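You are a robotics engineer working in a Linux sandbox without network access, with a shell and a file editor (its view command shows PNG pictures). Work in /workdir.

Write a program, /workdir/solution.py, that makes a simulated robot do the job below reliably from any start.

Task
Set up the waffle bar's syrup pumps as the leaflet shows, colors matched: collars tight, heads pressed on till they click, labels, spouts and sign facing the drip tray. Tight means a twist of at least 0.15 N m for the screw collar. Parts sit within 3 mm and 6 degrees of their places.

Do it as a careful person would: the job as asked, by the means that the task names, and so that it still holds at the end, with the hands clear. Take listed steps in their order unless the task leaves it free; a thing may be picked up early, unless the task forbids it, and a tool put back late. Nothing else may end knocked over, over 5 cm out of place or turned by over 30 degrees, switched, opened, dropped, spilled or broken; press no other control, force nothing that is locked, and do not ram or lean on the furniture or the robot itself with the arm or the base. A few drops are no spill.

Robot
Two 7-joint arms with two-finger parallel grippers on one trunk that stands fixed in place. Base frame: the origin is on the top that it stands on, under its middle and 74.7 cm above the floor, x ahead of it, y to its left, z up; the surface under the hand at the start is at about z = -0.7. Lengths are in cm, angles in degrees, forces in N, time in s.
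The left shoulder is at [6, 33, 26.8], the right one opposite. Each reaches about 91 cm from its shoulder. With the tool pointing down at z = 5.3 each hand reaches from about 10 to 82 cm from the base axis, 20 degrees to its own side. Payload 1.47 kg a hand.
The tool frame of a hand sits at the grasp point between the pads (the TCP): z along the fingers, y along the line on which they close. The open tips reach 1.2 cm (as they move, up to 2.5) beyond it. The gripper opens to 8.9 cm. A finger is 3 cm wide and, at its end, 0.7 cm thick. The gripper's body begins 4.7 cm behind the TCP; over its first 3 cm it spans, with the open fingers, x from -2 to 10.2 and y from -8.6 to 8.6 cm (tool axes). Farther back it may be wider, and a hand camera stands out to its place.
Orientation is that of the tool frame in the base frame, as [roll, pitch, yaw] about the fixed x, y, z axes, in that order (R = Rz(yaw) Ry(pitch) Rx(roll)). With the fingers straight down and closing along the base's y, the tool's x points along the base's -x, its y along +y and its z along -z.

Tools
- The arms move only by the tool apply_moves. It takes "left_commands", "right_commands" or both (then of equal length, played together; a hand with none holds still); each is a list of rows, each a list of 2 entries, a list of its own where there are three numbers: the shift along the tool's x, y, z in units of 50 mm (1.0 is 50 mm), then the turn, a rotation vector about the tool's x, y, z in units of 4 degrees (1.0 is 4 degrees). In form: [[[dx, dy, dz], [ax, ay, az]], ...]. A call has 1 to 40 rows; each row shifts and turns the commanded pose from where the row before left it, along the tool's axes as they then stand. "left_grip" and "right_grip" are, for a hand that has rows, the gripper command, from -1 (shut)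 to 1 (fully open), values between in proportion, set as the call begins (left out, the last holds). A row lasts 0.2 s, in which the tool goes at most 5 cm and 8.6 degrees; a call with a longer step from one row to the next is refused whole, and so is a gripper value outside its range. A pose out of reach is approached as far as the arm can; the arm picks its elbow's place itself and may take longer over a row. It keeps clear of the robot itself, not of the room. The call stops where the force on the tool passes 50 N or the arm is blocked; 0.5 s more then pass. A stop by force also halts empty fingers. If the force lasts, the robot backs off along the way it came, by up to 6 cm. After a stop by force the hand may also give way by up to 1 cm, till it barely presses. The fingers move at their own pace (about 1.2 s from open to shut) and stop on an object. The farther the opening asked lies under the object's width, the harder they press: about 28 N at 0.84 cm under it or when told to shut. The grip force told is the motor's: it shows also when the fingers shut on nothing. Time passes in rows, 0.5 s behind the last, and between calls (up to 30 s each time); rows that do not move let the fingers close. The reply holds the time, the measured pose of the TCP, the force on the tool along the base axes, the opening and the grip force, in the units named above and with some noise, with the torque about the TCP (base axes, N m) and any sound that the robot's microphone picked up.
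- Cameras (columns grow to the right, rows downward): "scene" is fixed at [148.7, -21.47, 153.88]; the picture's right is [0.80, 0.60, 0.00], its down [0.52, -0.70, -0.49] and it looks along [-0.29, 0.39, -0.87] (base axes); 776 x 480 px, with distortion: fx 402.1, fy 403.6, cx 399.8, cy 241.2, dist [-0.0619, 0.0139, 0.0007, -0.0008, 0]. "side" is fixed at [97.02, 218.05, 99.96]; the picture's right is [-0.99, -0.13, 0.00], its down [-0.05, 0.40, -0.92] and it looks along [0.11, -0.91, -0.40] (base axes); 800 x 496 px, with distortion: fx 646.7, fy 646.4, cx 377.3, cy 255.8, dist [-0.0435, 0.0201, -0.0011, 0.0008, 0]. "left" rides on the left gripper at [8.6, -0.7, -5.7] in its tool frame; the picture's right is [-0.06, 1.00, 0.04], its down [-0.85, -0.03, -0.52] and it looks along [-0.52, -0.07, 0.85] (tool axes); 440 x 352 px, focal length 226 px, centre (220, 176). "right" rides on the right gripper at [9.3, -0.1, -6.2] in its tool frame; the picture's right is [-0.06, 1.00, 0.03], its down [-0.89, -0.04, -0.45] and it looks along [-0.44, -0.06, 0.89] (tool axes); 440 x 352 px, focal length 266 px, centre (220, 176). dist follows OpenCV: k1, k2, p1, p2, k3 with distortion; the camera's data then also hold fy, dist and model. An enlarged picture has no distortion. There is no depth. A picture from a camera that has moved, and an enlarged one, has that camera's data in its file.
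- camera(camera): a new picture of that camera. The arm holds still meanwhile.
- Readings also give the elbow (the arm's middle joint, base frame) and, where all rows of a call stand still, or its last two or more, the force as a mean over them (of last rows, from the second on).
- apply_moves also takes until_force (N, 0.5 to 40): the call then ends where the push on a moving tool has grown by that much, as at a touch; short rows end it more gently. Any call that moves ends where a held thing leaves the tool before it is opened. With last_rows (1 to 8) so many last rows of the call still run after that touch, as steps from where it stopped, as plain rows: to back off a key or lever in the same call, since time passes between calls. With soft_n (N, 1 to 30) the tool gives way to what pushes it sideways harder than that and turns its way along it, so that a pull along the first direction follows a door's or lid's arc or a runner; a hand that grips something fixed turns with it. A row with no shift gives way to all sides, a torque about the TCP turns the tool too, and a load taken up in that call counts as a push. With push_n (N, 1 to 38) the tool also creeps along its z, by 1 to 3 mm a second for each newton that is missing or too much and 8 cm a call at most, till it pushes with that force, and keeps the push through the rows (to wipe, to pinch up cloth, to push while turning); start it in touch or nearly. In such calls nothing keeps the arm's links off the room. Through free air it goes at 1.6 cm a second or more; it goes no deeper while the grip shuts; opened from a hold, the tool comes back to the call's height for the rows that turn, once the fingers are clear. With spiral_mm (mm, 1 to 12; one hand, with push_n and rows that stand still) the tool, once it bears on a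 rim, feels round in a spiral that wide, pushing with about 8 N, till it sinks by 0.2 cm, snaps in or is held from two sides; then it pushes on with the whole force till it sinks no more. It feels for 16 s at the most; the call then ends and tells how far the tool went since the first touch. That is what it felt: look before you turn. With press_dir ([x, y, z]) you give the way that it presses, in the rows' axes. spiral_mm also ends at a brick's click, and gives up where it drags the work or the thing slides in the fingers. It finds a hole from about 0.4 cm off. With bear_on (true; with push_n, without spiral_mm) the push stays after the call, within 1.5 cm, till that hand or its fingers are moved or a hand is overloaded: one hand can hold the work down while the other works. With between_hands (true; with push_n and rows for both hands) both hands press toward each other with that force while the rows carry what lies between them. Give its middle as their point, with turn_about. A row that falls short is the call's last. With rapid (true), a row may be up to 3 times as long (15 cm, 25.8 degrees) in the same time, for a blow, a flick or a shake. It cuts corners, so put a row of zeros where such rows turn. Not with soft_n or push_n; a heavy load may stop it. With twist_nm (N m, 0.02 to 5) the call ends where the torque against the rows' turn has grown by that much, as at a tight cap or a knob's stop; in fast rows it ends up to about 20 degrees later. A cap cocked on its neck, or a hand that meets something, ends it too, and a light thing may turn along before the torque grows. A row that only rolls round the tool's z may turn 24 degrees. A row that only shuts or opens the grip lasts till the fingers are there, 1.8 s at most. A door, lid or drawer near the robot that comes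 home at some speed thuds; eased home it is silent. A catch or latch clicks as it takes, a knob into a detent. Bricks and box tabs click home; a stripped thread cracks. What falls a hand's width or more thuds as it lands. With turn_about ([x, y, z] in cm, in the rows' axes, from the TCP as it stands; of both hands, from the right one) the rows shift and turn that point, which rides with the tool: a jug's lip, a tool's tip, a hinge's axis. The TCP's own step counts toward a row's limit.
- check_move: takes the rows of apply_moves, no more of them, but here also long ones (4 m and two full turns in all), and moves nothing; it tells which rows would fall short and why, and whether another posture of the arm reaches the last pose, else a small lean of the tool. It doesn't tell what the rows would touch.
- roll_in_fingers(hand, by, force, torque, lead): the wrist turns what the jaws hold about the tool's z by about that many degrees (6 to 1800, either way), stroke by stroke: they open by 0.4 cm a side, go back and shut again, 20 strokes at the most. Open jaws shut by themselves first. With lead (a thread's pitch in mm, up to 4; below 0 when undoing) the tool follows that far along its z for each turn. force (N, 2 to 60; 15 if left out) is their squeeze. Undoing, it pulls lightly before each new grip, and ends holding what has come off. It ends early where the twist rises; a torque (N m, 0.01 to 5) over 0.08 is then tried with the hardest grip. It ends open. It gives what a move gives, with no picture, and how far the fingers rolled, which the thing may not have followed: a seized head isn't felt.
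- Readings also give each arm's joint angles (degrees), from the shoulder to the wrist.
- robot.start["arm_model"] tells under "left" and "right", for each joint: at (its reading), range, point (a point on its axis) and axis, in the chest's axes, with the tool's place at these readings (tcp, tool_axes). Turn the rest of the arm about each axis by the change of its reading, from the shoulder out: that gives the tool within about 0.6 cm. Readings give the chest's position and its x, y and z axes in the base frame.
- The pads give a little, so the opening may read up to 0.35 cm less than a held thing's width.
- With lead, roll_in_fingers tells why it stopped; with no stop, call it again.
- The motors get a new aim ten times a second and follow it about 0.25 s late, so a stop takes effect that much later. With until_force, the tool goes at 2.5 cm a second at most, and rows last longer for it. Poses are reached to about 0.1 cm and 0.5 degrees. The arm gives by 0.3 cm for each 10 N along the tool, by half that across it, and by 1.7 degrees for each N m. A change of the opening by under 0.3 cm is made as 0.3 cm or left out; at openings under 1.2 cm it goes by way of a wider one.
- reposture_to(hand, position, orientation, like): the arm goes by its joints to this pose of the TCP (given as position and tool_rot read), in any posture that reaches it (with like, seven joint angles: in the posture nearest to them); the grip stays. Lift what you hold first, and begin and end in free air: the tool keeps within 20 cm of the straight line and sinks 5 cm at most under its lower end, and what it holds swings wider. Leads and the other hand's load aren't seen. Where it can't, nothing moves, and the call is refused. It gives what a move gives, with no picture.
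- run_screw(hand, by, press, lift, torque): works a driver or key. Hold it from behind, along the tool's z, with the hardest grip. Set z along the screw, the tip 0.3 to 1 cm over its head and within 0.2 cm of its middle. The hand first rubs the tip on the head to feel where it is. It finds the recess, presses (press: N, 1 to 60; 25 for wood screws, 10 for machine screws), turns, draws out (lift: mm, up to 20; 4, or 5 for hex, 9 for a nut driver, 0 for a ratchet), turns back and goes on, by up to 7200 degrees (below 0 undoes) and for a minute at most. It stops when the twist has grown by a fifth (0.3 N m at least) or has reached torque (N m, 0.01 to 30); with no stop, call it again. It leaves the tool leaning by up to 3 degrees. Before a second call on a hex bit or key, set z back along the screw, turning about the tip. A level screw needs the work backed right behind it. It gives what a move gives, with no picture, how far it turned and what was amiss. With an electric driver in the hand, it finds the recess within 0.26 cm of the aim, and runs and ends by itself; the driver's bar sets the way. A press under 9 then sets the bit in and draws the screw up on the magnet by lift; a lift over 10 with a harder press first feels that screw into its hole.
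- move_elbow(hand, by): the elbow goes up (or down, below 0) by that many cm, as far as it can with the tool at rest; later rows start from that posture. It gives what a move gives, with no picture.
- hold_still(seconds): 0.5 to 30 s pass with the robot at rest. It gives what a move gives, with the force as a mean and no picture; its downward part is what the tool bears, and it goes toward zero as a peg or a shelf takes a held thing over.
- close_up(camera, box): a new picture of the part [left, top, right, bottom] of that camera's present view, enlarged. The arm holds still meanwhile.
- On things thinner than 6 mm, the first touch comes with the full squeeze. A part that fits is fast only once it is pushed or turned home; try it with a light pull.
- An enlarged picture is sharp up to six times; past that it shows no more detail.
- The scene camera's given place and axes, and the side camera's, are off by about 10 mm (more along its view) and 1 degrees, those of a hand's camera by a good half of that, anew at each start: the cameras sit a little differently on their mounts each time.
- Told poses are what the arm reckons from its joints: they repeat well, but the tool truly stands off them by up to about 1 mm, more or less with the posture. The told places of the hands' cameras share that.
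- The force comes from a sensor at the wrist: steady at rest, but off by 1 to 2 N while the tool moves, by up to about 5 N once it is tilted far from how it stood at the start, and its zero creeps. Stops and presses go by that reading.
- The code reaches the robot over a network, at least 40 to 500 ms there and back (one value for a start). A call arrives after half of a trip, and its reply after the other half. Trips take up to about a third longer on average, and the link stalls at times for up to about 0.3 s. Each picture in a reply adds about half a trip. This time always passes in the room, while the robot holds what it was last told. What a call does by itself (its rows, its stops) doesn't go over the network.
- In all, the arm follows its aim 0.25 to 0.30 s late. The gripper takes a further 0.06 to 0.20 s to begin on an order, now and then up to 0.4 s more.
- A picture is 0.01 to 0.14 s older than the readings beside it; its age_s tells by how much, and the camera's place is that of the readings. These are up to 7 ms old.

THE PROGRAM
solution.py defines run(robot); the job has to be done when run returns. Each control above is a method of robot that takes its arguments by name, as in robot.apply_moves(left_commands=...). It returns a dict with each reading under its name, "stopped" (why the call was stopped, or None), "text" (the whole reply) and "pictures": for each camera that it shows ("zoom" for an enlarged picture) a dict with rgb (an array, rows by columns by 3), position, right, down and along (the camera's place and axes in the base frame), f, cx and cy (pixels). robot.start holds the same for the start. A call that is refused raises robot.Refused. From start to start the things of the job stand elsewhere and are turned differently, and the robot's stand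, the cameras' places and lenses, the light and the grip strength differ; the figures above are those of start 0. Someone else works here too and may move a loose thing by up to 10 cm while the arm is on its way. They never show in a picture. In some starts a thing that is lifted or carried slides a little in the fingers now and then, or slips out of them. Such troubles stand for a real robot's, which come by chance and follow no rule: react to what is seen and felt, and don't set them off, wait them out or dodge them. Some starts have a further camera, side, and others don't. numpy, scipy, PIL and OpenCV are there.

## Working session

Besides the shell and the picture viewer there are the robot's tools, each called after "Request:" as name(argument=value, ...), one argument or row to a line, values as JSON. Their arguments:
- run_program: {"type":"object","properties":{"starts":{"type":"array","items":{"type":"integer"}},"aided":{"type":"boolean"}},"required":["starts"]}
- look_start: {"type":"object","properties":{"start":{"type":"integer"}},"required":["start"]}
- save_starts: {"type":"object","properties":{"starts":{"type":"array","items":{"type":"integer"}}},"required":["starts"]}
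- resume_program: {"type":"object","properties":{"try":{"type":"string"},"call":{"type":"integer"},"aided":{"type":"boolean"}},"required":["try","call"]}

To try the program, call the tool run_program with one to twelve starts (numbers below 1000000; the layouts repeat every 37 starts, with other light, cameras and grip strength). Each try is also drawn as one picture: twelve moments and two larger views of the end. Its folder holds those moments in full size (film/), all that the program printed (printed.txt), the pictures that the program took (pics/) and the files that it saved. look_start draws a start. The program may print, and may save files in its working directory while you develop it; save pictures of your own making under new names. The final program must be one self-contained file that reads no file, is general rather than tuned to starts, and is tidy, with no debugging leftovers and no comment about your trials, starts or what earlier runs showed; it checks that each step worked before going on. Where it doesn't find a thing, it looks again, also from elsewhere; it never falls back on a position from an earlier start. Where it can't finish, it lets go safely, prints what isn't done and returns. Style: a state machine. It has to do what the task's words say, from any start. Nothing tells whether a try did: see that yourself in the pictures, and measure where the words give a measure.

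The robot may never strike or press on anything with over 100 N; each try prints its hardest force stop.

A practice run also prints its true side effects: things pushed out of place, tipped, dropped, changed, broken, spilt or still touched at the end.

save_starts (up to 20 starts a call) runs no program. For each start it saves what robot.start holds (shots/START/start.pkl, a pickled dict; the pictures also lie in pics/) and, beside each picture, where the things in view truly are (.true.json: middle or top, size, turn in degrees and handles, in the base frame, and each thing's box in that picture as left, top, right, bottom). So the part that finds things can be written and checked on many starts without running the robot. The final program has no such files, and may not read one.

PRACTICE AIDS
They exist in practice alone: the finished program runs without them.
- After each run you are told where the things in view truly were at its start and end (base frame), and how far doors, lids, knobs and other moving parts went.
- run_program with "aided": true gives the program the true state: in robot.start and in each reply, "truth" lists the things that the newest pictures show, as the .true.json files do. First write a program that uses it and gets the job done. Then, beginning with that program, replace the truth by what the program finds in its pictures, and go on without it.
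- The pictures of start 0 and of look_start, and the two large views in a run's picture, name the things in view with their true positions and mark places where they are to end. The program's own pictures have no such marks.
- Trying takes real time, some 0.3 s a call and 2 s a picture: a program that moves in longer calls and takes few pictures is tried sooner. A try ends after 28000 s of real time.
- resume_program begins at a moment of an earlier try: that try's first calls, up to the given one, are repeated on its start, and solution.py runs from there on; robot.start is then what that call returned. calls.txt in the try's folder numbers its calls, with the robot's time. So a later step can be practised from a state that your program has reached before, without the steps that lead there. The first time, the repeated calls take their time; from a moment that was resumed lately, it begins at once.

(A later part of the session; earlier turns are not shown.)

Request:
run_program(
  starts=[204,196,197,198,200,201,205,206,207,208,209,210],
  aided=true,
)

```text
start 204: the program ran to its end; ended at 1889 s after 871 calls; force stops 0; side effects: none; picture: runs/027_start204/film.png
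truly, at the start (base frame, cm): maple syrup crock middle [40.1, -18.0, 4.7], turned -100.0 degrees; blueberry syrup crock middle [54.2, -37.4, 3.9], turned -31.0 degrees; strawberry syrup crock middle [50.9, -19.8, 4.7], turned 97.0 degrees; pump barrel middle [28.2, 41.4, 1.0], turned 156.0 degrees; pump barrel middle [35.7, 37.2, 1.3], turned -67.0 degrees; pump barrel middle [48.2, 43.0, 1.3], turned -163.0 degrees; long drip tray middle [61.6, -17.0, 1.1], turned 97.0 degrees; drip grate middle [58.3, 11.8, 0.9], turned 97.0 degrees; waffle bar sign middle [42.3, -27.8, 5.6], turned -83.0 degrees; screw collar middle [41.4, 27.5, 1.0], turned 101.0 degrees; screw collar middle [51.5, 53.2, 0.2], turned -41.0 degrees; screw collar middle [36.7, 38.1, 4.2], turned -110.0 degrees; orange pump head middle [49.7, 35.6, 1.4], turned 72.0 degrees; blue pump head middle [44.0, 48.1, 1.4], turned 158.0 degrees; red pump head middle [58.7, 37.4, 1.4], turned 81.0 degrees; syrup caddy middle [42.5, 7.7, 2.1], turned 97.0 degrees
truly, at the end (base frame, cm): maple syrup crock middle [40.2, -4.9, 5.9], turned 97.0 degrees; blueberry syrup crock middle [39.2, 3.5, 5.9], turned 97.0 degrees; strawberry syrup crock middle [38.1, 12.0, 5.9], turned 97.0 degrees; pump barrel middle [39.2, 3.5, 8.9], turned 116.0 degrees; pump barrel middle [35.7, 37.2, 1.3], turned -67.0 degrees; pump barrel middle [40.2, -4.9, 8.9], turned -48.0 degrees; long drip tray middle [47.1, 4.4, 1.8], turned 97.0 degrees; drip grate middle [47.2, 4.5, 2.8], turned -83.0 degrees; waffle bar sign middle [42.3, -27.8, 5.6], turned -83.0 degrees; screw collar middle [41.4, 27.5, 1.0], turned 101.0 degrees; screw collar middle [51.5, 53.2, 0.2], turned -41.0 degrees; screw collar middle [36.7, 38.1,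 4.2], turned -110.0 degrees; orange pump head middle [49.7, 35.6, 1.4], turned 72.0 degrees; blue pump head middle [43.9, 48.1, 1.4], turned 158.0 degrees; red pump head middle [58.7, 37.4, 1.4], turned 81.0 degrees
orange pump's barrel: the fingers met something
Not done: red pump's barrel, orange pump's collar, blue pump's collar, red pump's collar, orange pump's head, blue pump's head, red pump's head, sign.
mem 305 calls 871 pics 374 real 2969s cpu 810s

start 196: the program ran to its end; ended at 2094 s after 952 calls; force stops 0; side effects: none; picture: runs/027_start196/film.png
truly, at the start (base frame, cm): maple syrup crock middle [37.8, -22.0, 4.7], turned -175.0 degrees; blueberry syrup crock middle [49.9, -33.0, 4.7], turned 91.0 degrees; strawberry syrup crock middle [40.0, -41.3, 4.2], turned -11.0 degrees; pump barrel middle [32.5, 45.7, 0.4], turned 111.0 degrees; pump barrel middle [51.5, 46.2, 1.0], turned -20.0 degrees; pump barrel middle [50.9, 37.0, 1.2], turned -35.0 degrees; long drip tray middle [60.8, -22.4, 1.1], turned 91.0 degrees; drip grate middle [60.4, 6.6, 0.9], turned 91.0 degrees; waffle bar sign middle [40.4, -31.2, 5.6], turned -89.0 degrees; screw collar middle [43.5, 24.9, 1.0], turned 144.0 degrees; screw collar middle [60.8, 41.7, 1.0], turned -67.0 degrees; screw collar middle [59.7, 48.0, 0.2], turned 142.0 degrees; orange pump head middle [35.0, 34.6, 1.4], turned 36.0 degrees; blue pump head middle [38.1, 43.3, 1.4], turned 173.0 degrees; red pump head middle [65.8, 25.6, 1.4], turned 89.0 degrees; syrup bar leaflet middle [17.4, -1.3, 12.6], turned 89.0 degrees
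truly, at the end (base frame, cm): maple syrup crock middle [40.6, -8.3, 5.9], turned 91.0 degrees; blueberry syrup crock middle [40.6, 0.2, 5.9], turned 91.0 degrees; strawberry syrup crock middle [40.4, 8.8, 5.9], turned 92.0 degrees; pump barrel middle [40.4, 8.8, 8.9], turned 90.0 degrees; pump barrel middle [40.6, 0.2, 8.9], turned 113.0 degrees; pump barrel middle [40.6, -8.3, 8.9], turned 131.0 degrees; long drip tray middle [48.4, 0.5, 1.8], turned -89.0 degrees; drip grate middle [48.4, 0.6, 2.8], turned 91.0 degrees; waffle bar sign middle [50.8, -31.0, 0.6], turned 50.0 degrees; screw collar middle [40.6, 0.2, 10.3], turned -50.0 degrees; screw collar middle [40.6, -8.3, 10.3], turned 8.0 degrees; screw collar middle [40.4, 8.8, 10.3], turned -85.0 degrees; orange pump head middle [42.6, -8.3, 13.8], turned 90.0 degrees; blue pump head middle [42.6, 0.3, 13.8], turned 91.0 degrees; red pump head middle [42.4, 8.8, 13.8], turned 91.0 degrees
grate: the part does not sit right
blue pump's barrel: the part slipped out of the fingers
red pump's collar: the part is not where it was
red pump's collar: the part is not where it was
red pump's collar: the part is not where it was
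sign: the part slipped out of the fingers
sign: there is no way to grasp the part
sign: the part's front can't be seen
sign: there is no way to grasp the part
sign: the part's front can't be seen
sign: the part's front can't be seen
sign: the part's front can't be seen
sign: the part's front can't be seen
sign: the part's front can't be seen
Not done: sign.
mem 303 calls 952 pics 322 real 3161s cpu 322s

start 197: the program ran to its end; ended at 1821 s after 827 calls; force stops 0; side effects: none; picture: runs/027_start197/film.png
truly, at the start (base frame, cm): maple syrup crock middle [36.5, -34.3, 4.4], turned 41.0 degrees; blueberry syrup crock middle [40.8, -49.2, 4.1], turned -174.0 degrees; strawberry syrup crock middle [52.8, -32.8, 4.5], turned 89.0 degrees; pump barrel middle [35.9, 18.5, 0.5], turned 143.0 degrees; pump barrel middle [57.3, 30.8, 1.1], turned 76.0 degrees; pump barrel middle [60.4, 38.4, 0.3], turned -33.0 degrees; long drip tray middle [63.9, -31.4, 0.9], turned 89.0 degrees; drip grate middle [64.2, -2.4, 0.7], turned 89.0 degrees; waffle bar sign middle [43.3, -39.7, 5.4], turned -91.0 degrees; screw collar middle [70.3, 7.5, 0.8], turned -157.0 degrees; screw collar middle [52.3, 22.4, 0.8], turned 5.0 degrees; screw collar middle [52.2, 34.8, 0.8], turned -26.0 degrees; orange pump head middle [43.4, 37.6, 0.5], turned 7.0 degrees; blue pump head middle [69.7, 24.2, 1.3], turned -141.0 degrees; red pump head middle [60.5, 18.1, 1.3], turned -133.0 degrees; syrup bar leaflet middle [22.5, -0.3, 12.5], turned 97.0 degrees
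truly, at the end (base frame, cm): maple syrup crock middle [41.2, -17.1, 5.7], turned 86.0 degrees; blueberry syrup crock middle [42.0, -8.7, 5.7], turned 84.0 degrees; strawberry syrup crock middle [42.8, -0.2, 5.7], turned 84.0 degrees; pump barrel middle [42.0, -8.6, 8.7], turned 169.0 degrees; pump barrel middle [41.2, -17.2, 8.7], turned -27.0 degrees; pump barrel middle [42.9, -0.2, 8.7], turned 20.0 degrees; long drip tray middle [50.0, -9.5, 1.6], turned 84.0 degrees; drip grate middle [50.0, -9.6, 2.6], turned 84.0 degrees; waffle bar sign middle [43.6, 8.0, 6.8], turned 84.0 degrees; screw collar middle [42.8, -0.2, 10.1], turned -123.0 degrees; screw collar middle [42.0, -8.7, 10.1], turned 12.0 degrees; screw collar middle [41.2, -17.1, 10.1], turned 87.0 degrees; orange pump head middle [43.2, -17.4, 13.6], turned 84.0 degrees; blue pump head middle [44.0, -8.8, 13.6], turned 84.0 degrees; red pump head middle [44.9, -0.4, 13.7], turned 85.0 degrees
grate: the part is not where it was
grate: the part does not go in
grate: the part does not go in
grate: the part does not sit right
grate: the part does not sit right
grate: the fingers met something
grate: there is no way to grasp the part
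Not done: grate.
mem 250 calls 827 pics 238 real 2906s cpu 255s

start 198: the program ran to its end; ended at 1036 s after 496 calls; force stops 0; side effects: none; picture: runs/027_start198/film.png
truly, at the start (base frame, cm): maple syrup crock middle [32.3, -30.4, 3.9], turned -45.0 degrees; blueberry syrup crock middle [50.7, -38.6, 4.3], turned 88.0 degrees; strawberry syrup crock middle [51.1, -29.6, 4.3], turned 88.0 degrees; pump barrel middle [50.1, 18.8, 0.9], turned -141.0 degrees; pump barrel middle [47.8, 39.5, 0.6], turned 174.0 degrees; pump barrel middle [38.9, 19.7, 0.9], turned 142.0 degrees; long drip tray middle [62.1, -28.5, 0.7], turned 88.0 degrees; drip grate middle [63.3, 0.5, 0.5], turned 88.0 degrees; waffle bar sign middle [41.3, -36.2, 5.2], turned -92.0 degrees; screw collar middle [39.3, 28.3, 0.6], turned 179.0 degrees; screw collar middle [59.3, 29.5, 0.6], turned 162.0 degrees; screw collar middle [64.3, 33.3, 0.6], turned 62.0 degrees; orange pump head middle [61.3, 39.4, 0.3], turned 78.0 degrees; blue pump head middle [40.9, 42.6, 0.3], turned -123.0 degrees; red pump head middle [60.8, 18.5, 1.1], turned -58.0 degrees; syrup bar leaflet middle [24.2, -1.0, 12.3], turned 88.0 degrees
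truly, at the end (base frame, cm): maple syrup crock middle [42.7, -13.2, 5.5], turned 88.0 degrees; blueberry syrup crock middle [43.1, -4.7, 5.5], turned 88.0 degrees; strawberry syrup crock middle [43.4, 3.8, 5.5], turned 88.0 degrees; pump barrel middle [42.7, -13.2, 8.5], turned -41.0 degrees; pump barrel middle [43.4, 3.8, 8.5], turned -64.0 degrees; pump barrel middle [65.3, 4.4, 0.9], turned 138.0 degrees; long drip tray middle [51.1, -5.0, 1.4], turned 88.0 degrees; drip grate middle [51.2, -5.1, 2.4], turned -92.0 degrees; waffle bar sign middle [41.3, -36.2, 5.2], turned -92.0 degrees; screw collar middle [39.3, 28.3, 0.6], turned 179.0 degrees; screw collar middle [59.3, 29.5, 0.6], turned 162.0 degrees; screw collar middle [64.3, 33.3, 0.6], turned 62.0 degrees; orange pump head middle [61.3, 39.4, 0.3], turned 78.0 degrees; blue pump head middle [40.9, 42.6, 0.3], turned -123.0 degrees; red pump head middle [60.8, 18.5, 1.1], turned -58.0 degrees
blue pump's barrel: the left arm has no free way
red pump's barrel: the part slipped out of the fingers
blue pump's barrel: the left arm has no free way
blue pump's barrel: the left arm has no free way
blue pump's barrel: the left arm has no free way
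Not done: blue pump's barrel, orange pump's collar, blue pump's collar, red pump's collar, orange pump's head, blue pump's head, red pump's head, sign.
mem 301 calls 496 pics 151 real 1584s cpu 212s

start 200: the program ran to its end; ended at 1441 s after 696 calls; force stops 0; side effects: none; picture: runs/027_start200/film.png
truly, at the start (base frame, cm): maple syrup crock middle [41.7, -25.0, 5.0], turned 93.0 degrees; blueberry syrup crock middle [55.9, -47.1, 4.2], turned -71.0 degrees; strawberry syrup crock middle [33.6, -38.2, 4.7], turned -146.0 degrees; pump barrel middle [68.6, 26.3, 1.6], turned 38.0 degrees; pump barrel middle [64.6, 36.6, 1.6], turned -135.0 degrees; pump barrel middle [52.7, 33.3, 1.6], turned -133.0 degrees; long drip tray middle [62.2, -28.5, 1.4], turned 90.0 degrees; drip grate middle [62.2, 0.5, 1.2], turned 90.0 degrees; waffle bar sign middle [41.7, -37.0, 5.9], turned -91.0 degrees; screw collar middle [50.8, 18.5, 1.3], turned -107.0 degrees; screw collar middle [55.6, 43.9, 0.5], turned 137.0 degrees; screw collar middle [41.0, 37.6, 1.3], turned -101.0 degrees; orange pump head middle [68.6, -5.4, 1.8], turned 0.0 degrees; blue pump head middle [49.1, 41.7, 1.0], turned 14.0 degrees; red pump head middle [45.9, 24.5, 1.8], turned 168.0 degrees; syrup bar leaflet middle [19.1, 1.1, 13.0], turned 98.0 degrees
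truly, at the end (base frame, cm): maple syrup crock middle [42.2, -14.1, 6.2], turned 90.0 degrees; blueberry syrup crock middle [42.2, -5.6, 6.2], turned 90.0 degrees; strawberry syrup crock middle [42.1, 2.9, 6.2], turned 90.0 degrees; pump barrel middle [42.2, -5.5, 9.2], turned -50.0 degrees; pump barrel middle [42.2, -14.1, 9.2], turned -21.0 degrees; pump barrel middle [42.2, 2.9, 9.2], turned -6.0 degrees; long drip tray middle [50.2, -5.5, 2.1], turned -90.0 degrees; drip grate middle [50.3, -5.4, 3.1], turned 90.0 degrees; waffle bar sign middle [42.2, 11.2, 7.3], turned 90.0 degrees; screw collar middle [42.2, -5.6, 10.6], turned 93.0 degrees; screw collar middle [42.1, 2.9, 10.6], turned -152.0 degrees; screw collar middle [42.2, -14.1, 10.6], turned 88.0 degrees; orange pump head middle [44.2, -14.1, 14.1], turned 90.0 degrees; blue pump head middle [44.2, -5.5, 14.1], turned 90.0 degrees; red pump head middle [44.1, 2.9, 14.1], turned 90.0 degrees
orange pump's head: the part slipped out of the fingers
The syrup pumps are set up.
mem 252 calls 696 pics 198 real 2338s cpu 168s

start 201: the program ran to its end; ended at 2043 s after 882 calls; force stops 0; side effects: none; picture: runs/027_start201/film.png
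truly, at the start (base frame, cm): maple syrup crock middle [40.0, -29.7, 5.0], turned -156.0 degrees; blueberry syrup crock middle [67.7, -30.2, 5.0], turned 80.0 degrees; strawberry syrup crock middle [36.3, -50.0, 4.7], turned -77.0 degrees; pump barrel middle [44.7, 15.1, 1.6], turned 122.0 degrees; pump barrel middle [53.1, 22.5, 1.6], turned -15.0 degrees; pump barrel middle [31.6, 34.8, 0.8], turned 120.0 degrees; long drip tray middle [61.8, -32.0, 1.4], turned 92.0 degrees; drip grate middle [60.7, -3.0, 1.2], turned 92.0 degrees; waffle bar sign middle [41.7, -41.2, 5.9], turned -88.0 degrees; screw collar middle [66.2, 25.2, 1.3], turned -124.0 degrees; screw collar middle [58.5, 22.4, 1.3], turned -7.0 degrees; screw collar middle [38.1, 32.3, 1.3], turned 10.0 degrees; orange pump head middle [46.7, 31.9, 1.8], turned -41.0 degrees; blue pump head middle [61.6, 31.5, 1.8], turned -129.0 degrees; red pump head middle [66.0, 7.4, 1.8], turned -143.0 degrees; syrup caddy middle [44.7, -5.8, 2.4], turned 92.0 degrees
truly, at the end (base frame, cm): maple syrup crock middle [41.1, -18.3, 6.2], turned 93.0 degrees; blueberry syrup crock middle [40.7, -9.8, 6.2], turned 92.0 degrees; strawberry syrup crock middle [40.6, -1.3, 6.2], turned 91.0 degrees; pump barrel middle [40.8, -9.8, 9.2], turned 126.0 degrees; pump barrel middle [41.2, -18.3, 9.2], turned -2.0 degrees; pump barrel middle [40.6, -1.3, 9.2], turned -68.0 degrees; long drip tray middle [48.8, -9.6, 2.1], turned -88.0 degrees; drip grate middle [48.9, -9.7, 3.1], turned -88.0 degrees; waffle bar sign middle [40.2, 7.0, 7.3], turned 92.0 degrees; screw collar middle [40.6, -1.3, 10.6], turned 138.0 degrees; screw collar middle [41.1, -18.3, 10.6], turned -118.0 degrees; screw collar middle [40.7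, -9.8, 10.6], turned -93.0 degrees; orange pump head middle [43.2, -18.2, 14.1], turned 93.0 degrees; blue pump head middle [42.8, -9.7, 14.1], turned 92.0 degrees; red pump head middle [42.6, -1.2, 14.1], turned 92.0 degrees
grate: the part does not sit right
grate: the part does not sit right
grate: there is no way to grasp the part
orange pump's crock: the part slipped out of the fingers
orange pump's barrel: the part slipped out of the fingers
orange pump's barrel: the part is not where it was
orange pump's collar: the part is not where it was
blue pump's collar: the part is not where it was
The syrup pumps are set up.
mem 304 calls 882 pics 273 real 3117s cpu 252s

start 205: the program ran to its end; ended at 653 s after 267 calls; force stops 0; side effects: none; picture: runs/027_start205/film.png
truly, at the start (base frame, cm): maple syrup crock middle [38.3, -20.8, 5.0], turned -80.0 degrees; blueberry syrup crock middle [49.2, -32.5, 5.0], turned 94.0 degrees; strawberry syrup crock middle [67.2, -20.5, 5.0], turned -66.0 degrees; pump barrel middle [35.4, 24.7, 5.6], turned -134.0 degrees; pump barrel middle [50.9, 38.1, 1.5], turned -123.0 degrees; pump barrel middle [31.1, 34.3, 1.5], turned -94.0 degrees; long drip tray middle [59.4, -21.2, 1.4], turned 94.0 degrees; drip grate middle [57.2, 7.8, 1.2], turned 94.0 degrees; waffle bar sign middle [39.6, -31.2, 5.9], turned -86.0 degrees; screw collar middle [41.4, 25.0, 1.3], turned 31.0 degrees; screw collar middle [30.5, 27.4, 1.3], turned -77.0 degrees; screw collar middle [53.5, 42.2, 1.3], turned -17.0 degrees; orange pump head middle [42.0, 44.7, 0.9], turned -15.0 degrees; blue pump head middle [34.2, 45.8, 0.9], turned -30.0 degrees; red pump head middle [57.5, 30.0, 1.7], turned 96.0 degrees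; syrup board middle [48.5, 4.1, 3.3], turned 94.0 degrees
truly, at the end (base frame, cm): maple syrup crock middle [38.3, -20.8, 5.0], turned -80.0 degrees; blueberry syrup crock middle [49.2, -32.5, 5.0], turned 94.0 degrees; strawberry syrup crock middle [67.2, -20.5, 5.0], turned -66.0 degrees; pump barrel middle [35.4, 24.7, 5.6], turned -134.0 degrees; pump barrel middle [50.9, 38.1, 1.5], turned -123.0 degrees; pump barrel middle [31.1, 34.3, 1.5], turned -94.0 degrees; long drip tray middle [45.5, 0.9, 2.1], turned -86.0 degrees; drip grate middle [58.9, 12.3, 1.2], turned 92.0 degrees; waffle bar sign middle [39.6, -31.2, 5.9], turned -86.0 degrees; screw collar middle [41.4, 25.0, 1.3], turned 31.0 degrees; screw collar middle [30.5, 27.4, 1.3], turned -77.0 degrees; screw collar middle [53.5, 42.2, 1.3], turned -17.0 degrees; orange pump head middle [42.0, 44.7, 0.9], turned -15.0 degrees; blue pump head middle [34.2, 45.8, 0.9], turned -30.0 degrees; red pump head middle [57.5, 30.0, 1.7], turned 96.0 degrees
grate: the part slipped out of the fingers
Not done: grate, orange pump's crock, blue pump's crock, red pump's crock, orange pump's barrel, blue pump's barrel, red pump's barrel, orange pump's collar, blue pump's collar, red pump's collar, orange pump's head, blue pump's head, red pump's head, sign.
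mem 248 calls 267 pics 71 real 1075s cpu 141s

start 206: the program ran to its end; ended at 1735 s after 815 calls; force stops 1, the hardest at 50 N; side effects: none; picture: runs/027_start206/film.png
truly, at the start (base frame, cm): maple syrup crock middle [28.6, -31.1, 4.3], turned -93.0 degrees; blueberry syrup crock middle [47.2, -50.2, 3.9], turned -51.0 degrees; strawberry syrup crock middle [30.2, -46.9, 4.2], turned 165.0 degrees; pump barrel middle [69.5, 12.7, 1.2], turned -33.0 degrees; pump barrel middle [61.1, 22.0, 1.3], turned 103.0 degrees; pump barrel middle [48.8, 22.2, 1.3], turned 111.0 degrees; long drip tray middle [57.4, -32.0, 1.1], turned 83.0 degrees; drip grate middle [60.9, -3.2, 0.9], turned 83.0 degrees; waffle bar sign middle [36.0, -37.9, 5.6], turned -97.0 degrees; screw collar middle [50.1, 18.3, 1.0], turned -45.0 degrees; screw collar middle [45.3, 40.4, 0.2], turned -32.0 degrees; screw collar middle [55.0, 29.4, 1.0], turned -7.0 degrees; orange pump head middle [60.1, 39.5, 0.6], turned 70.0 degrees; blue pump head middle [59.1, 17.0, 1.4], turned 97.0 degrees; red pump head middle [67.8, 29.8, 1.4], turned 16.0 degrees; syrup caddy middle [44.6, -3.5, 2.1], turned 83.0 degrees
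truly, at the end (base frame, cm): maple syrup crock middle [39.1, -15.5, 5.9], turned 85.0 degrees; blueberry syrup crock middle [40.0, -7.0, 5.9], turned 85.0 degrees; strawberry syrup crock middle [40.7, 1.4, 5.9], turned 85.0 degrees; pump barrel middle [40.8, 1.4, 8.9], turned 93.0 degrees; pump barrel middle [39.9, -7.0, 8.9], turned -43.0 degrees; pump barrel middle [39.2, -15.6, 8.9], turned 137.0 degrees; long drip tray middle [47.8, -7.7, 1.8], turned -96.0 degrees; drip grate middle [47.8, -7.7, 2.8], turned -96.0 degrees; waffle bar sign middle [41.4, 9.7, 7.0], turned 85.0 degrees; screw collar middle [39.1, -15.5, 10.3], turned 178.0 degrees; screw collar middle [40.7, 1.4, 10.3], turned 178.0 degrees; screw collar middle [40.0, -7.0, 10.3], turned -170.0 degrees; orange pump head middle [41.1, -15.8, 13.8], turned 84.0 degrees; blue pump head middle [41.9, -7.2, 13.8], turned 85.0 degrees; red pump head middle [42.8, 1.3, 13.8], turned 85.0 degrees
grate: the part is not where it was
grate: the part does not sit right
grate: the part does not sit right
red pump's crock: the part slipped out of the fingers
red pump's crock: the part is not where it was
The syrup pumps are set up.
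mem 252 calls 815 pics 242 real 2730s cpu 200s

start 207: the program ran to its end; ended at 1319 s after 650 calls; force stops 0; side effects: none; picture: runs/027_start207/film.png
truly, at the start (base frame, cm): maple syrup crock middle [32.2, -30.8, 4.1], turned -89.0 degrees; blueberry syrup crock middle [33.8, -41.8, 4.5], turned -176.0 degrees; strawberry syrup crock middle [40.9, -21.8, 4.9], turned 80.0 degrees; pump barrel middle [35.2, 21.7, 0.7], turned 49.0 degrees; pump barrel middle [56.0, 44.5, 0.7], turned -49.0 degrees; pump barrel middle [41.5, 37.8, 1.5], turned -100.0 degrees; long drip tray middle [65.5, -32.0, 1.3], turned -89.0 degrees; drip grate middle [62.6, 2.6, 1.1], turned 89.0 degrees; waffle bar sign middle [41.4, -34.5, 5.8], turned -91.0 degrees; screw collar middle [35.7, 41.2, 0.8], turned -65.0 degrees; screw collar middle [41.8, 44.4, 0.4], turned -72.0 degrees; screw collar middle [61.0, 38.8, 1.2], turned 143.0 degrees; orange pump head middle [57.9, 19.3, 1.6], turned 76.0 degrees; blue pump head middle [47.9, 46.5, 0.8], turned 165.0 degrees; red pump head middle [56.7, 28.8, 1.6], turned -118.0 degrees; syrup bar leaflet middle [20.8, 1.0, 12.9], turned 82.0 degrees
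truly, at the end (base frame, cm): maple syrup crock middle [42.4, -11.6, 6.1], turned 89.0 degrees; blueberry syrup crock middle [42.6, -3.1, 6.1], turned 90.0 degrees; strawberry syrup crock middle [42.7, 5.4, 6.1], turned 90.0 degrees; pump barrel middle [42.7, 5.4, 9.1], turned -146.0 degrees; pump barrel middle [42.5, -3.1, 9.1], turned 33.0 degrees; pump barrel middle [42.4, -11.6, 9.1], turned -9.0 degrees; long drip tray middle [50.5, -3.3, 2.0], turned 89.0 degrees; drip grate middle [50.6, -3.4, 3.0], turned -91.0 degrees; waffle bar sign middle [42.8, 13.7, 7.2], turned 89.0 degrees; screw collar middle [42.6, -3.1, 10.5], turned -4.0 degrees; screw collar middle [42.7, 5.4, 10.5], turned 7.0 degrees; screw collar middle [42.4, -11.6, 10.5], turned -9.0 degrees; orange pump head middle [44.4, -11.7, 14.0], turned 89.0 degrees; blue pump head middle [44.5, -3.1, 14.0], turned 89.0 degrees; red pump head middle [44.7, 5.4, 14.0], turned 89.0 degrees
The syrup pumps are set up.
mem 253 calls 650 pics 191 real 2166s cpu 165s

start 208: the program ran to its end; ended at 1338 s after 629 calls; force stops 0; side effects: none; picture: runs/027_start208/film.png
truly, at the start (base frame, cm): maple syrup crock middle [36.5, -18.1, 5.0], turned -3.0 degrees; blueberry syrup crock middle [69.0, -22.9, 5.0], turned 3.0 degrees; strawberry syrup crock middle [35.6, -41.2, 4.6], turned 51.0 degrees; pump barrel middle [49.9, 25.1, 1.6], turned 2.0 degrees; pump barrel middle [46.5, 50.5, 0.8], turned 59.0 degrees; pump barrel middle [32.3, 32.1, 1.0], turned 37.0 degrees; long drip tray middle [61.8, -22.8, 1.4], turned 91.0 degrees; drip grate middle [61.1, 6.2, 1.2], turned 91.0 degrees; waffle bar sign middle [41.5, -31.8, 5.9], turned -89.0 degrees; screw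 collar middle [62.0, 23.7, 1.3], turned 109.0 degrees; screw collar middle [40.4, 43.5, 1.3], turned 48.0 degrees; screw collar middle [44.8, 31.6, 1.3], turned -103.0 degrees; orange pump head middle [53.1, 32.8, 1.8], turned -100.0 degrees; blue pump head middle [61.5, 48.3, 1.0], turned 138.0 degrees; red pump head middle [65.7, 37.6, 1.8], turned 140.0 degrees; syrup bar leaflet middle [20.6, -2.4, 13.0], turned 90.0 degrees
truly, at the end (base frame, cm): maple syrup crock middle [41.5, -8.9, 6.2], turned 91.0 degrees; blueberry syrup crock middle [41.3, -0.3, 6.2], turned 92.0 degrees; strawberry syrup crock middle [41.1, 8.1, 6.2], turned 91.0 degrees; pump barrel middle [41.5, -8.8, 9.2], turned -26.0 degrees; pump barrel middle [41.1, 8.1, 9.2], turned -123.0 degrees; pump barrel middle [41.3, -0.3, 9.2], turned 128.0 degrees; long drip tray middle [49.3, -0.2, 2.1], turned -89.0 degrees; drip grate middle [49.4, -0.3, 3.1], turned 91.0 degrees; waffle bar sign middle [40.9, 16.4, 7.3], turned 91.0 degrees; screw collar middle [41.1, 8.1, 10.6], turned 79.0 degrees; screw collar middle [41.5, -8.9, 10.6], turned 140.0 degrees; screw collar middle [41.3, -0.3, 10.6], turned 95.0 degrees; orange pump head middle [43.5, -8.8, 14.1], turned 91.0 degrees; blue pump head middle [43.3, -0.2, 14.1], turned 92.0 degrees; red pump head middle [43.1, 8.2, 14.2], turned 92.0 degrees
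The syrup pumps are set up.
mem 251 calls 629 pics 185 real 2116s cpu 163s

start 209: the program ran to its end; ended at 1290 s after 512 calls; force stops 0; side effects: none; picture: runs/027_start209/film.png
truly, at the start (base frame, cm): maple syrup crock middle [39.7, -23.1, 5.1], turned 173.0 degrees; blueberry syrup crock middle [49.0, -42.8, 4.6], turned 135.0 degrees; strawberry syrup crock middle [31.6, -23.8, 4.6], turned -14.0 degrees; pump barrel middle [34.6, 36.0, 1.4], turned 131.0 degrees; pump barrel middle [58.6, 38.3, 1.6], turned 134.0 degrees; pump barrel middle [47.1, 43.5, 1.3], turned 162.0 degrees; long drip tray middle [60.8, -24.4, 1.5], turned 89.0 degrees; drip grate middle [61.2, 4.6, 1.3], turned 89.0 degrees; waffle bar sign middle [40.2, -32.6, 6.0], turned 88.0 degrees; screw collar middle [36.8, 23.9, 1.4], turned -168.0 degrees; screw collar middle [43.2, 42.4, 1.4], turned -46.0 degrees; screw collar middle [53.4, 29.3, 1.4], turned 142.0 degrees; orange pump head middle [62.5, 25.1, 1.8], turned -123.0 degrees; blue pump head middle [57.7, 45.4, 1.0], turned 10.0 degrees; red pump head middle [62.0, 32.4, 1.8], turned -113.0 degrees; syrup caddy middle [45.0, 2.6, 2.5], turned 89.0 degrees
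truly, at the end (base frame, cm): maple syrup crock middle [40.9, -9.6, 6.3], turned 90.0 degrees; blueberry syrup crock middle [41.1, -1.1, 6.3], turned 91.0 degrees; strawberry syrup crock middle [41.2, 7.4, 6.3], turned 90.0 degrees; pump barrel middle [41.2, -1.1, 9.2], turned -25.0 degrees; pump barrel middle [40.9, -9.6, 9.2], turned -42.0 degrees; pump barrel middle [41.2, 7.5, 9.3], turned -24.0 degrees; long drip tray middle [49.1, -1.1, 2.2], turned -91.0 degrees; drip grate middle [49.2, -1.1, 3.2], turned 89.0 degrees; waffle bar sign middle [40.2, -32.6, 6.0], turned 88.0 degrees; screw collar middle [36.8, 23.9, 1.4], turned -168.0 degrees; screw collar middle [40.9, -9.6, 10.6], turned 7.0 degrees; screw collar middle [41.1, -1.1, 10.6], turned 163.0 degrees; orange pump head middle [62.5, 25.1, 1.8], turned -123.0 degrees; blue pump head middle [57.7, 45.4, 1.0], turned 10.0 degrees; red pump head middle [62.0, 32.4, 1.8], turned -113.0 degrees; folded orange t-shirt middle [38.5, 48.3, -13.8]
red pump's collar: the part is not where it was
red pump's collar: the part is not where it was
red pump's collar: the part is not where it was
red pump's collar: the part is not where it was
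red pump's collar: the part is not where it was
red pump's collar: the part is not where it was
red pump's collar: the part is not where it was
red pump's collar: the part is not where it was
red pump's collar: the part is not where it was
Not done: red pump's collar, orange pump's head, blue pump's head, red pump's head, sign.
mem 251 calls 512 pics 165 real 1807s cpu 184s

start 210: the program ran to its end; ended at 1885 s after 779 calls; force stops 0; side effects: none; picture: runs/027_start210/film.png
truly, at the start (base frame, cm): maple syrup crock middle [52.6, -41.2, 4.4], turned 120.0 degrees; blueberry syrup crock middle [53.5, -32.4, 5.2], turned 93.0 degrees; strawberry syrup crock middle [32.8, -21.7, 4.4], turned 77.0 degrees; pump barrel middle [33.5, 24.3, 1.0], turned -11.0 degrees; pump barrel middle [59.3, 46.0, 1.4], turned -167.0 degrees; pump barrel middle [49.8, 38.2, 1.8], turned -93.0 degrees; long drip tray middle [64.0, -21.4, 1.6], turned 93.0 degrees; drip grate middle [62.6, 7.6, 1.4], turned 93.0 degrees; waffle bar sign middle [44.0, -30.9, 6.1], turned -85.0 degrees; screw collar middle [34.0, 30.9, 1.2], turned -29.0 degrees; screw collar middle [62.2, 33.4, 1.5], turned -146.0 degrees; screw collar middle [40.2, 41.7, 1.5], turned 142.0 degrees; orange pump head middle [49.1, 32.0, 2.0], turned 39.0 degrees; blue pump head middle [53.2, 44.6, 2.0], turned 157.0 degrees; red pump head middle [66.4, 42.9, 2.0], turned 86.0 degrees; syrup bar leaflet middle [20.2, 6.7, 13.2], turned 95.0 degrees
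truly, at the end (base frame, cm): maple syrup crock middle [42.6, -7.8, 6.4], turned 94.0 degrees; blueberry syrup crock middle [42.0, 0.7, 6.4], turned 94.0 degrees; strawberry syrup crock middle [41.4, 9.2, 6.4], turned 95.0 degrees; pump barrel middle [41.4, 9.2, 9.4], turned 151.0 degrees; pump barrel middle [41.9, 0.7, 9.4], turned -35.0 degrees; pump barrel middle [42.6, -7.8, 9.4], turned -30.0 degrees; long drip tray middle [49.9, 1.5, 2.3], turned -86.0 degrees; drip grate middle [50.0, 1.5, 3.3], turned -86.0 degrees; waffle bar sign middle [40.8, 17.5, 7.5], turned 94.0 degrees; screw collar middle [42.0, 0.7, 10.8], turned 20.0 degrees; screw collar middle [42.6, -7.8, 10.8], turned 6.0 degrees; screw collar middle [41.4, 9.2, 10.8], turned 105.0 degrees; orange pump head middle [44.6, -7.7, 14.3], turned 94.0 degrees; blue pump head middle [43.9, 0.9, 14.4], turned 94.0 degrees; red pump head middle [43.4, 9.3, 14.3], turned 94.0 degrees; folded orange t-shirt middle [34.5, 49.3, -13.6]
grate: the part is not where it was
grate: the part does not sit right
blue pump's collar: the part is not where it was
blue pump's head: the part does not sit right
The syrup pumps are set up.
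mem 305 calls 779 pics 238 real 2878s cpu 183s
```

```bash
cd /workdir; python dev/sum.py '027*' 30 | cut -c1-175
```

```text
# 027_start196 Not done: sign. mem 303 calls 952 pics 322 real 3161s cpu 322s
    70 tray:  SLID 0.52 0.76 vs grasp [0.08 0.01 0.45] [-0.  -0.7  0.6] ERR[-0.01  0.04 -0.17] tilt 0.7/1 yaw -89.0
    112 grate: spiral
    122 grate/check:  the part does not sit right
    210 blue crock:  SLID 0.21 0.82 vs grasp [-0.02 -0.    0.76] [-0.   0.3  0.2] ERR[ 0.02 -0.05 -0.06] tilt 0.4/0 yaw 91.0
    313 blue barrel/carry_over: {'stopped': 'the held thing left the tool', 'heard': 'thud'}
    313 blue barrel/carry_over:  the part slipped out of the fingers
    484 red collar/trace:  the part is not where it was
    496 red collar/trace:  the part is not where it was
    496 red collar: seek
    552 red collar/trace:  the part is not where it was
    552 red collar: seek
    825 sign/carry_over: {'stopped': 'the held thing left the tool', 'heard': 'thud', 'stopped (right hand)': 'the held thing left the tool'}
    825 sign/carry_over:  the part slipped out of the fingers
    843 sign/plan:  there is no way to grasp the part
    862 sign/locate:  the part's front can't be seen
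    881 sign/plan:  there is no way to grasp the part
    893 sign/locate:  the part's front can't be seen
    912 sign/locate:  the part's front can't be seen
    925 sign/locate:  the part's front can't be seen
    938 sign/locate:  the part's front can't be seen
    951 sign/locate:  the part's front can't be seen
# 027_start197 Not done: grate. mem 250 calls 827 pics 238 real 2906s cpu 255s
    80 grate/pick:  the part is not where it was
    112 grate: spiral
    112 grate/insert:  the part does not go in
    112 grate: put_down
    150 grate: spiral
    150 grate/insert:  the part does not go in
    150 grate: put_down
    191 grate/check:  the part does not sit right
    215 grate: spiral
    225 grate/check:  the part does not sit right
    249 grate: spiral
    283 orange crock: spiral
    815 grate/pick:  the fingers met something
    826 grate/plan:  there is no way to grasp the part
# 027_start198 Not done: blue pump's barrel, orange pump's collar, blue pump's collar, red pump's collar, orange pump's head, blue pump's head, red pump's head, sign. mem 301 
    43 None: seek
    144 grate: spiral
    304 blue barrel: put_down
    330 blue barrel/carry_over: REFUSED . ] [16. 29.  5. 91. 53. 97. 53.] it found no way there; nothing moved
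    332 blue barrel/carry_over: REFUSED . ] [16. 29.  5. 91. 53. 97. 53.] it found no way there; nothing moved
    334 blue barrel/carry_over: REFUSED 6.  26.   5.  87.  54. 101.  57.] it found no way there; nothing moved
    336 blue barrel/carry_over: REFUSED 6.  24.   5.  81.  56. 106.  64.] it found no way there; nothing moved
    336 blue barrel/carry_over:  the left arm has no free way
    336 blue barrel: put_down
    360 red barrel/carry_over: {'heard': 'thud'}
    361 red barrel/carry_over: {'stopped': 'the held thing left the tool', 'heard': 'thud', 'stopped (left hand)': 'the held thing left the tool'}
    361 red barrel/carry_over:  the part slipped out of the fingers
    424 blue barrel/carry_over: REFUSED . ] [16. 29.  5. 91. 53. 97. 53.] it found no way there; nothing moved
    426 blue barrel/carry_over: REFUSED . ] [16. 29.  5. 91. 53. 97. 53.] it found no way there; nothing moved
    428 blue barrel/carry_over: REFUSED 6.  26.   5.  87.  54. 101.  57.] it found no way there; nothing moved
    429 blue barrel/carry_over: REFUSED 5.  25.   6.  71.  58. 111.  72.] it found no way there; nothing moved
    429 blue barrel/carry_over:  the left arm has no free way
    429 blue barrel: put_down
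    454 blue barrel/carry_over: REFUSED .9] [16. 29.  5. 91. 53. 97. 53.] it found no way there; nothing moved
    456 blue barrel/carry_over: REFUSED .9] [16. 29.  5. 91. 53. 97. 53.] it found no way there; nothing moved
    458 blue barrel/carry_over: REFUSED 6.  26.   5.  87.  54. 101.  57.] it found no way there; nothing moved
    459 blue barrel/carry_over: REFUSED 5.  25.   6.  71.  58. 111.  72.] it found no way there; nothing moved
    459 blue barrel/carry_over:  the left arm has no free way
    459 blue barrel: put_down
    484 blue barrel/carry_over: REFUSED . ] [16. 29.  5. 91. 53. 97. 53.] it found no way there; nothing moved
    486 blue barrel/carry_over: REFUSED . ] [16. 29.  5. 91. 53. 97. 53.] it found no way there; nothing moved
    488 blue barrel/carry_over: REFUSED 6.  26.   5.  87.  54. 101.  57.] it found no way there; nothing moved
    489 blue barrel/carry_over: REFUSED 5.  25.   6.  71.  58. 111.  72.] it found no way there; nothing moved
    489 blue barrel/carry_over:  the left arm has no free way
    489 blue barrel: put_down
# 027_start200 The syrup pumps are set up. mem 252 calls 696 pics 198 real 2338s cpu 168s
    94 grate: spiral
    128 orange crock: spiral
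    159 blue crock:  SLID 0.19 0.75 vs grasp [-0.02  0.01  1.08] [ 0.1  0.6 -0.3] ERR[-0.02 -0.07 -0.05] tilt 0.7/1 yaw 90.0
    452 orange head/carry_over: {'stopped': 'the held thing left the tool'}
    452 orange head/carry_over:  the part slipped out of the fingers
    479 orange head: hand_over
    482 orange head:  SLID 0.29 0.53 vs grasp [0.2  0.01 5.  ] [ 112.2 -138.7   -1.9] ERR[-0.02 -0.06  0.04] tilt 92.0/91 yaw -133.0
    679 sign: spiral
# 027_start201 The syrup pumps are set up. mem 304 calls 882 pics 273 real 3117s cpu 252s
    58 tray:  SLID 0.51 0.8 vs grasp [0.12 0.04 0.43] [-0.  -1.4 -0.5] ERR[-0.04 -0.15 -0.05] tilt 1.4/3 yaw -88.0
    99 grate: spiral
    109 grate/check:  the part does not sit right
    142 grate/check:  the part does not sit right
    148 grate/plan:  there is no way to grasp the part
    172 grate: spiral
    198 orange crock/pick: {'stopped': 'the held thing left the tool'}
    198 orange crock/pick:  the part slipped out of the fingers
    298 red crock: spiral
    328 orange barrel/carry_over: {'stopped': 'the held thing left the tool', 'heard': 'thud', 'stopped (left hand)': 'the held thing left the tool'}
    328 orange barrel/carry_over:  the part slipped out of the fingers
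    344 orange barrel/trace:  the part is not where it was
    360 orange barrel: put_down
    423 red barrel:  SLID 0.13 0.31 vs grasp [-0.18  0.    0.16] [-0.   1.6  0.1] ERR[ 0.09  0.   -0.21] tilt 1.7/4 yaw -68.0
    486 orange collar/trace:  the part is not where it was
    538 blue collar/trace:  the part is not where it was
    538 blue collar: seek
    682 orange head:  SLID 0.06 0.46 vs grasp [-0.21  0.01 -0.23] [-0.1  1.5 -6.3] ERR[-0.23 -0.11  0.07] tilt 1.4/3 yaw 99.0
    865 sign: spiral
# 027_start204 Not done: red pump's barrel, orange pump's collar, blue pump's collar, red pump's collar, orange pump's head, blue pump's head, red pump's head, sign. mem 305 c
    55 None: seek
    104 None: seek
    213 grate: spiral
    337 orange barrel/pick:  the fingers met something
    411 red barrel: seek
    462 red barrel: seek
    519 red barrel: seek
    570 red barrel: seek
    621 red barrel: seek
    670 red barrel: seek
    720 red barrel: seek
    770 red barrel: seek
    821 red barrel: seek
# 027_start205 Not done: grate, orange pump's crock, blue pump's crock, red pump's crock, orange pump's barrel, blue pump's barrel, red pump's barrel, orange pump's collar, bl
    61 tray: spiral
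    88 grate: put_down
    112 grate: put_down
    136 grate: put_down
    137 grate/put_down: {'stopped': 'the held thing left the tool'}
    137 grate/put_down:  the part slipped out of the fingers
    163 grate: put_down
    187 grate: put_down
    211 grate: put_down
    235 grate: put_down
    259 grate: put_down
# 027_start206 The syrup pumps are set up. mem 252 calls 815 pics 242 real 2730s cpu 200s
    80 grate/pick:  the part is not where it was
    112 grate: spiral
    122 grate/check:  the part does not sit right
    152 grate: spiral
    162 grate/check:  the part does not sit right
    183 grate:  SLID 0.27 0.97 vs grasp [-0.07  0.    0.54] [ 0.1 -0.  -0.2] ERR[0.01 0.04 0.11] tilt 0.2/0 yaw 84.0
    283 red crock/carry_over: {'stopped': 'the held thing left the tool'}
    283 red crock/carry_over:  the part slipped out of the fingers
    299 red crock/trace:  the part is not where it was
    319 red crock: put_down
    347 red crock/carry_over: REFUSED 5.  -5.  -1. 131. -38.  45. -96.] it found no way there; nothing moved
    352 red crock:  SLID 0.26 0.72 vs grasp [0.52 0.   0.55] [-0.  -1.5  0.1] ERR[-0.02 -0.01  0.04] tilt 1.5/2 yaw 84.0
    357 red crock:  SLID 0.31 0.72 vs grasp [0.72 0.   1.04] [-0.  -2.4  0. ] ERR[-0.02 -0.04 -0.01] tilt 1.1/2 yaw 85.0
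    365 red crock: spiral
    502 orange collar: spiral
    542 blue collar: spiral
    652 orange head/press: {'stopped': 'the force on the tool passed its limit at 50 N (the readings are from after the stop)', 'heard': 'snap'}
# 027_start207 The syrup pumps are set up. mem 253 calls 650 pics 191 real 2166s cpu 165s
    58 tray:  SLID 0.48 0.61 vs grasp [ 0.03  0.   -0.16] [ 0.  -0.7 -0.4] ERR[ 0.01 -0.02  0.14] tilt 0.8/0 yaw 89.0
    99 grate: spiral
    230 orange barrel:  SLID 0.24 0.44 vs grasp [-0.04 -0.   -0.01] [-0.   0.9 -0. ] ERR[-0.02  0.05  0.21] tilt 0.9/0 yaw -9.0
    516 blue head:  SLID 0.44 0.53 vs grasp [-0.11  0.   -0.05] [-0.   0.4 -0.2] ERR[-0.08 -0.03 -0.03] tilt 0.6/0 yaw 89.0
# 027_start208 The syrup pumps are set up. mem 251 calls 629 pics 185 real 2116s cpu 163s
    95 grate: spiral
    196 red crock: spiral
# 027_start209 Not done: red pump's collar, orange pump's head, blue pump's head, red pump's head, sign. mem 251 calls 512 pics 165 real 1807s cpu 184s
    95 grate: spiral
    130 orange crock: spiral
    294 red barrel/carry_over: REFUSED 2.  -14.  131.   63.   82. -130.] it found no way there; nothing moved
    296 red barrel/carry_over: REFUSED 2.  -14.  131.   63.   82. -130.] it found no way there; nothing moved
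    301 red barrel:  SLID 0.29 0.49 vs grasp [-0.06 -0.01  0.23] [-0.   0.8 -0.2] ERR[-0.03  0.04  0.1 ] tilt 0.8/2 yaw -24.0
    406 red collar/pick:  the part is not where it was
    420 red collar/pick:  the part is not where it was
    434 red collar/pick:  the part is not where it was
    448 red collar/pick:  the part is not where it was
    460 red collar/pick:  the part is not where it was
    472 red collar/pick:  the part is not where it was
    484 red collar/pick:  the part is not where it was
    498 red collar/pick:  the part is not where it was
    510 red collar/pick:  the part is not where it was
# 027_start210 The syrup pumps are set up. mem 305 calls 779 pics 238 real 2878s cpu 183s
    81 grate/pick:  the part is not where it was
    94 grate/locate: {'the left upper arm leant on something, up to 32 N': '', 'hardest press of base, trunk or arm so far': '31 N'}
    96 grate/pick: {'the left upper arm leant on something, up to 20 N': '', 'hardest press of base, trunk or arm so far': '31 N'}
    97 grate/pick: {'the left upper arm leant on something, up to 18 N': '', 'hardest press of base, trunk or arm so far': '31 N'}
    102 grate/pick: {'the left upper arm leant on something, up to 17 N': '', 'hardest press of base, trunk or arm so far': '31 N'}
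    103 grate/pick: {'the left upper arm leant on something, up to 22 N': '', 'hardest press of base, trunk or arm so far': '31 N'}
    105 grate/pick: {'the left upper arm leant on something, up to 16 N': '', 'hardest press of base, trunk or arm so far': '31 N'}
    113 grate: spiral
    123 grate/check:  the part does not sit right
    147 grate: spiral
    215 blue crock: spiral
    249 red crock: spiral
    317 blue barrel: spiral
    343 red barrel: put_down
    437 blue collar/trace:  the part is not where it was
    478 red collar: seek
    673 blue head/check:  the part does not sit right
    762 sign: spiral
```

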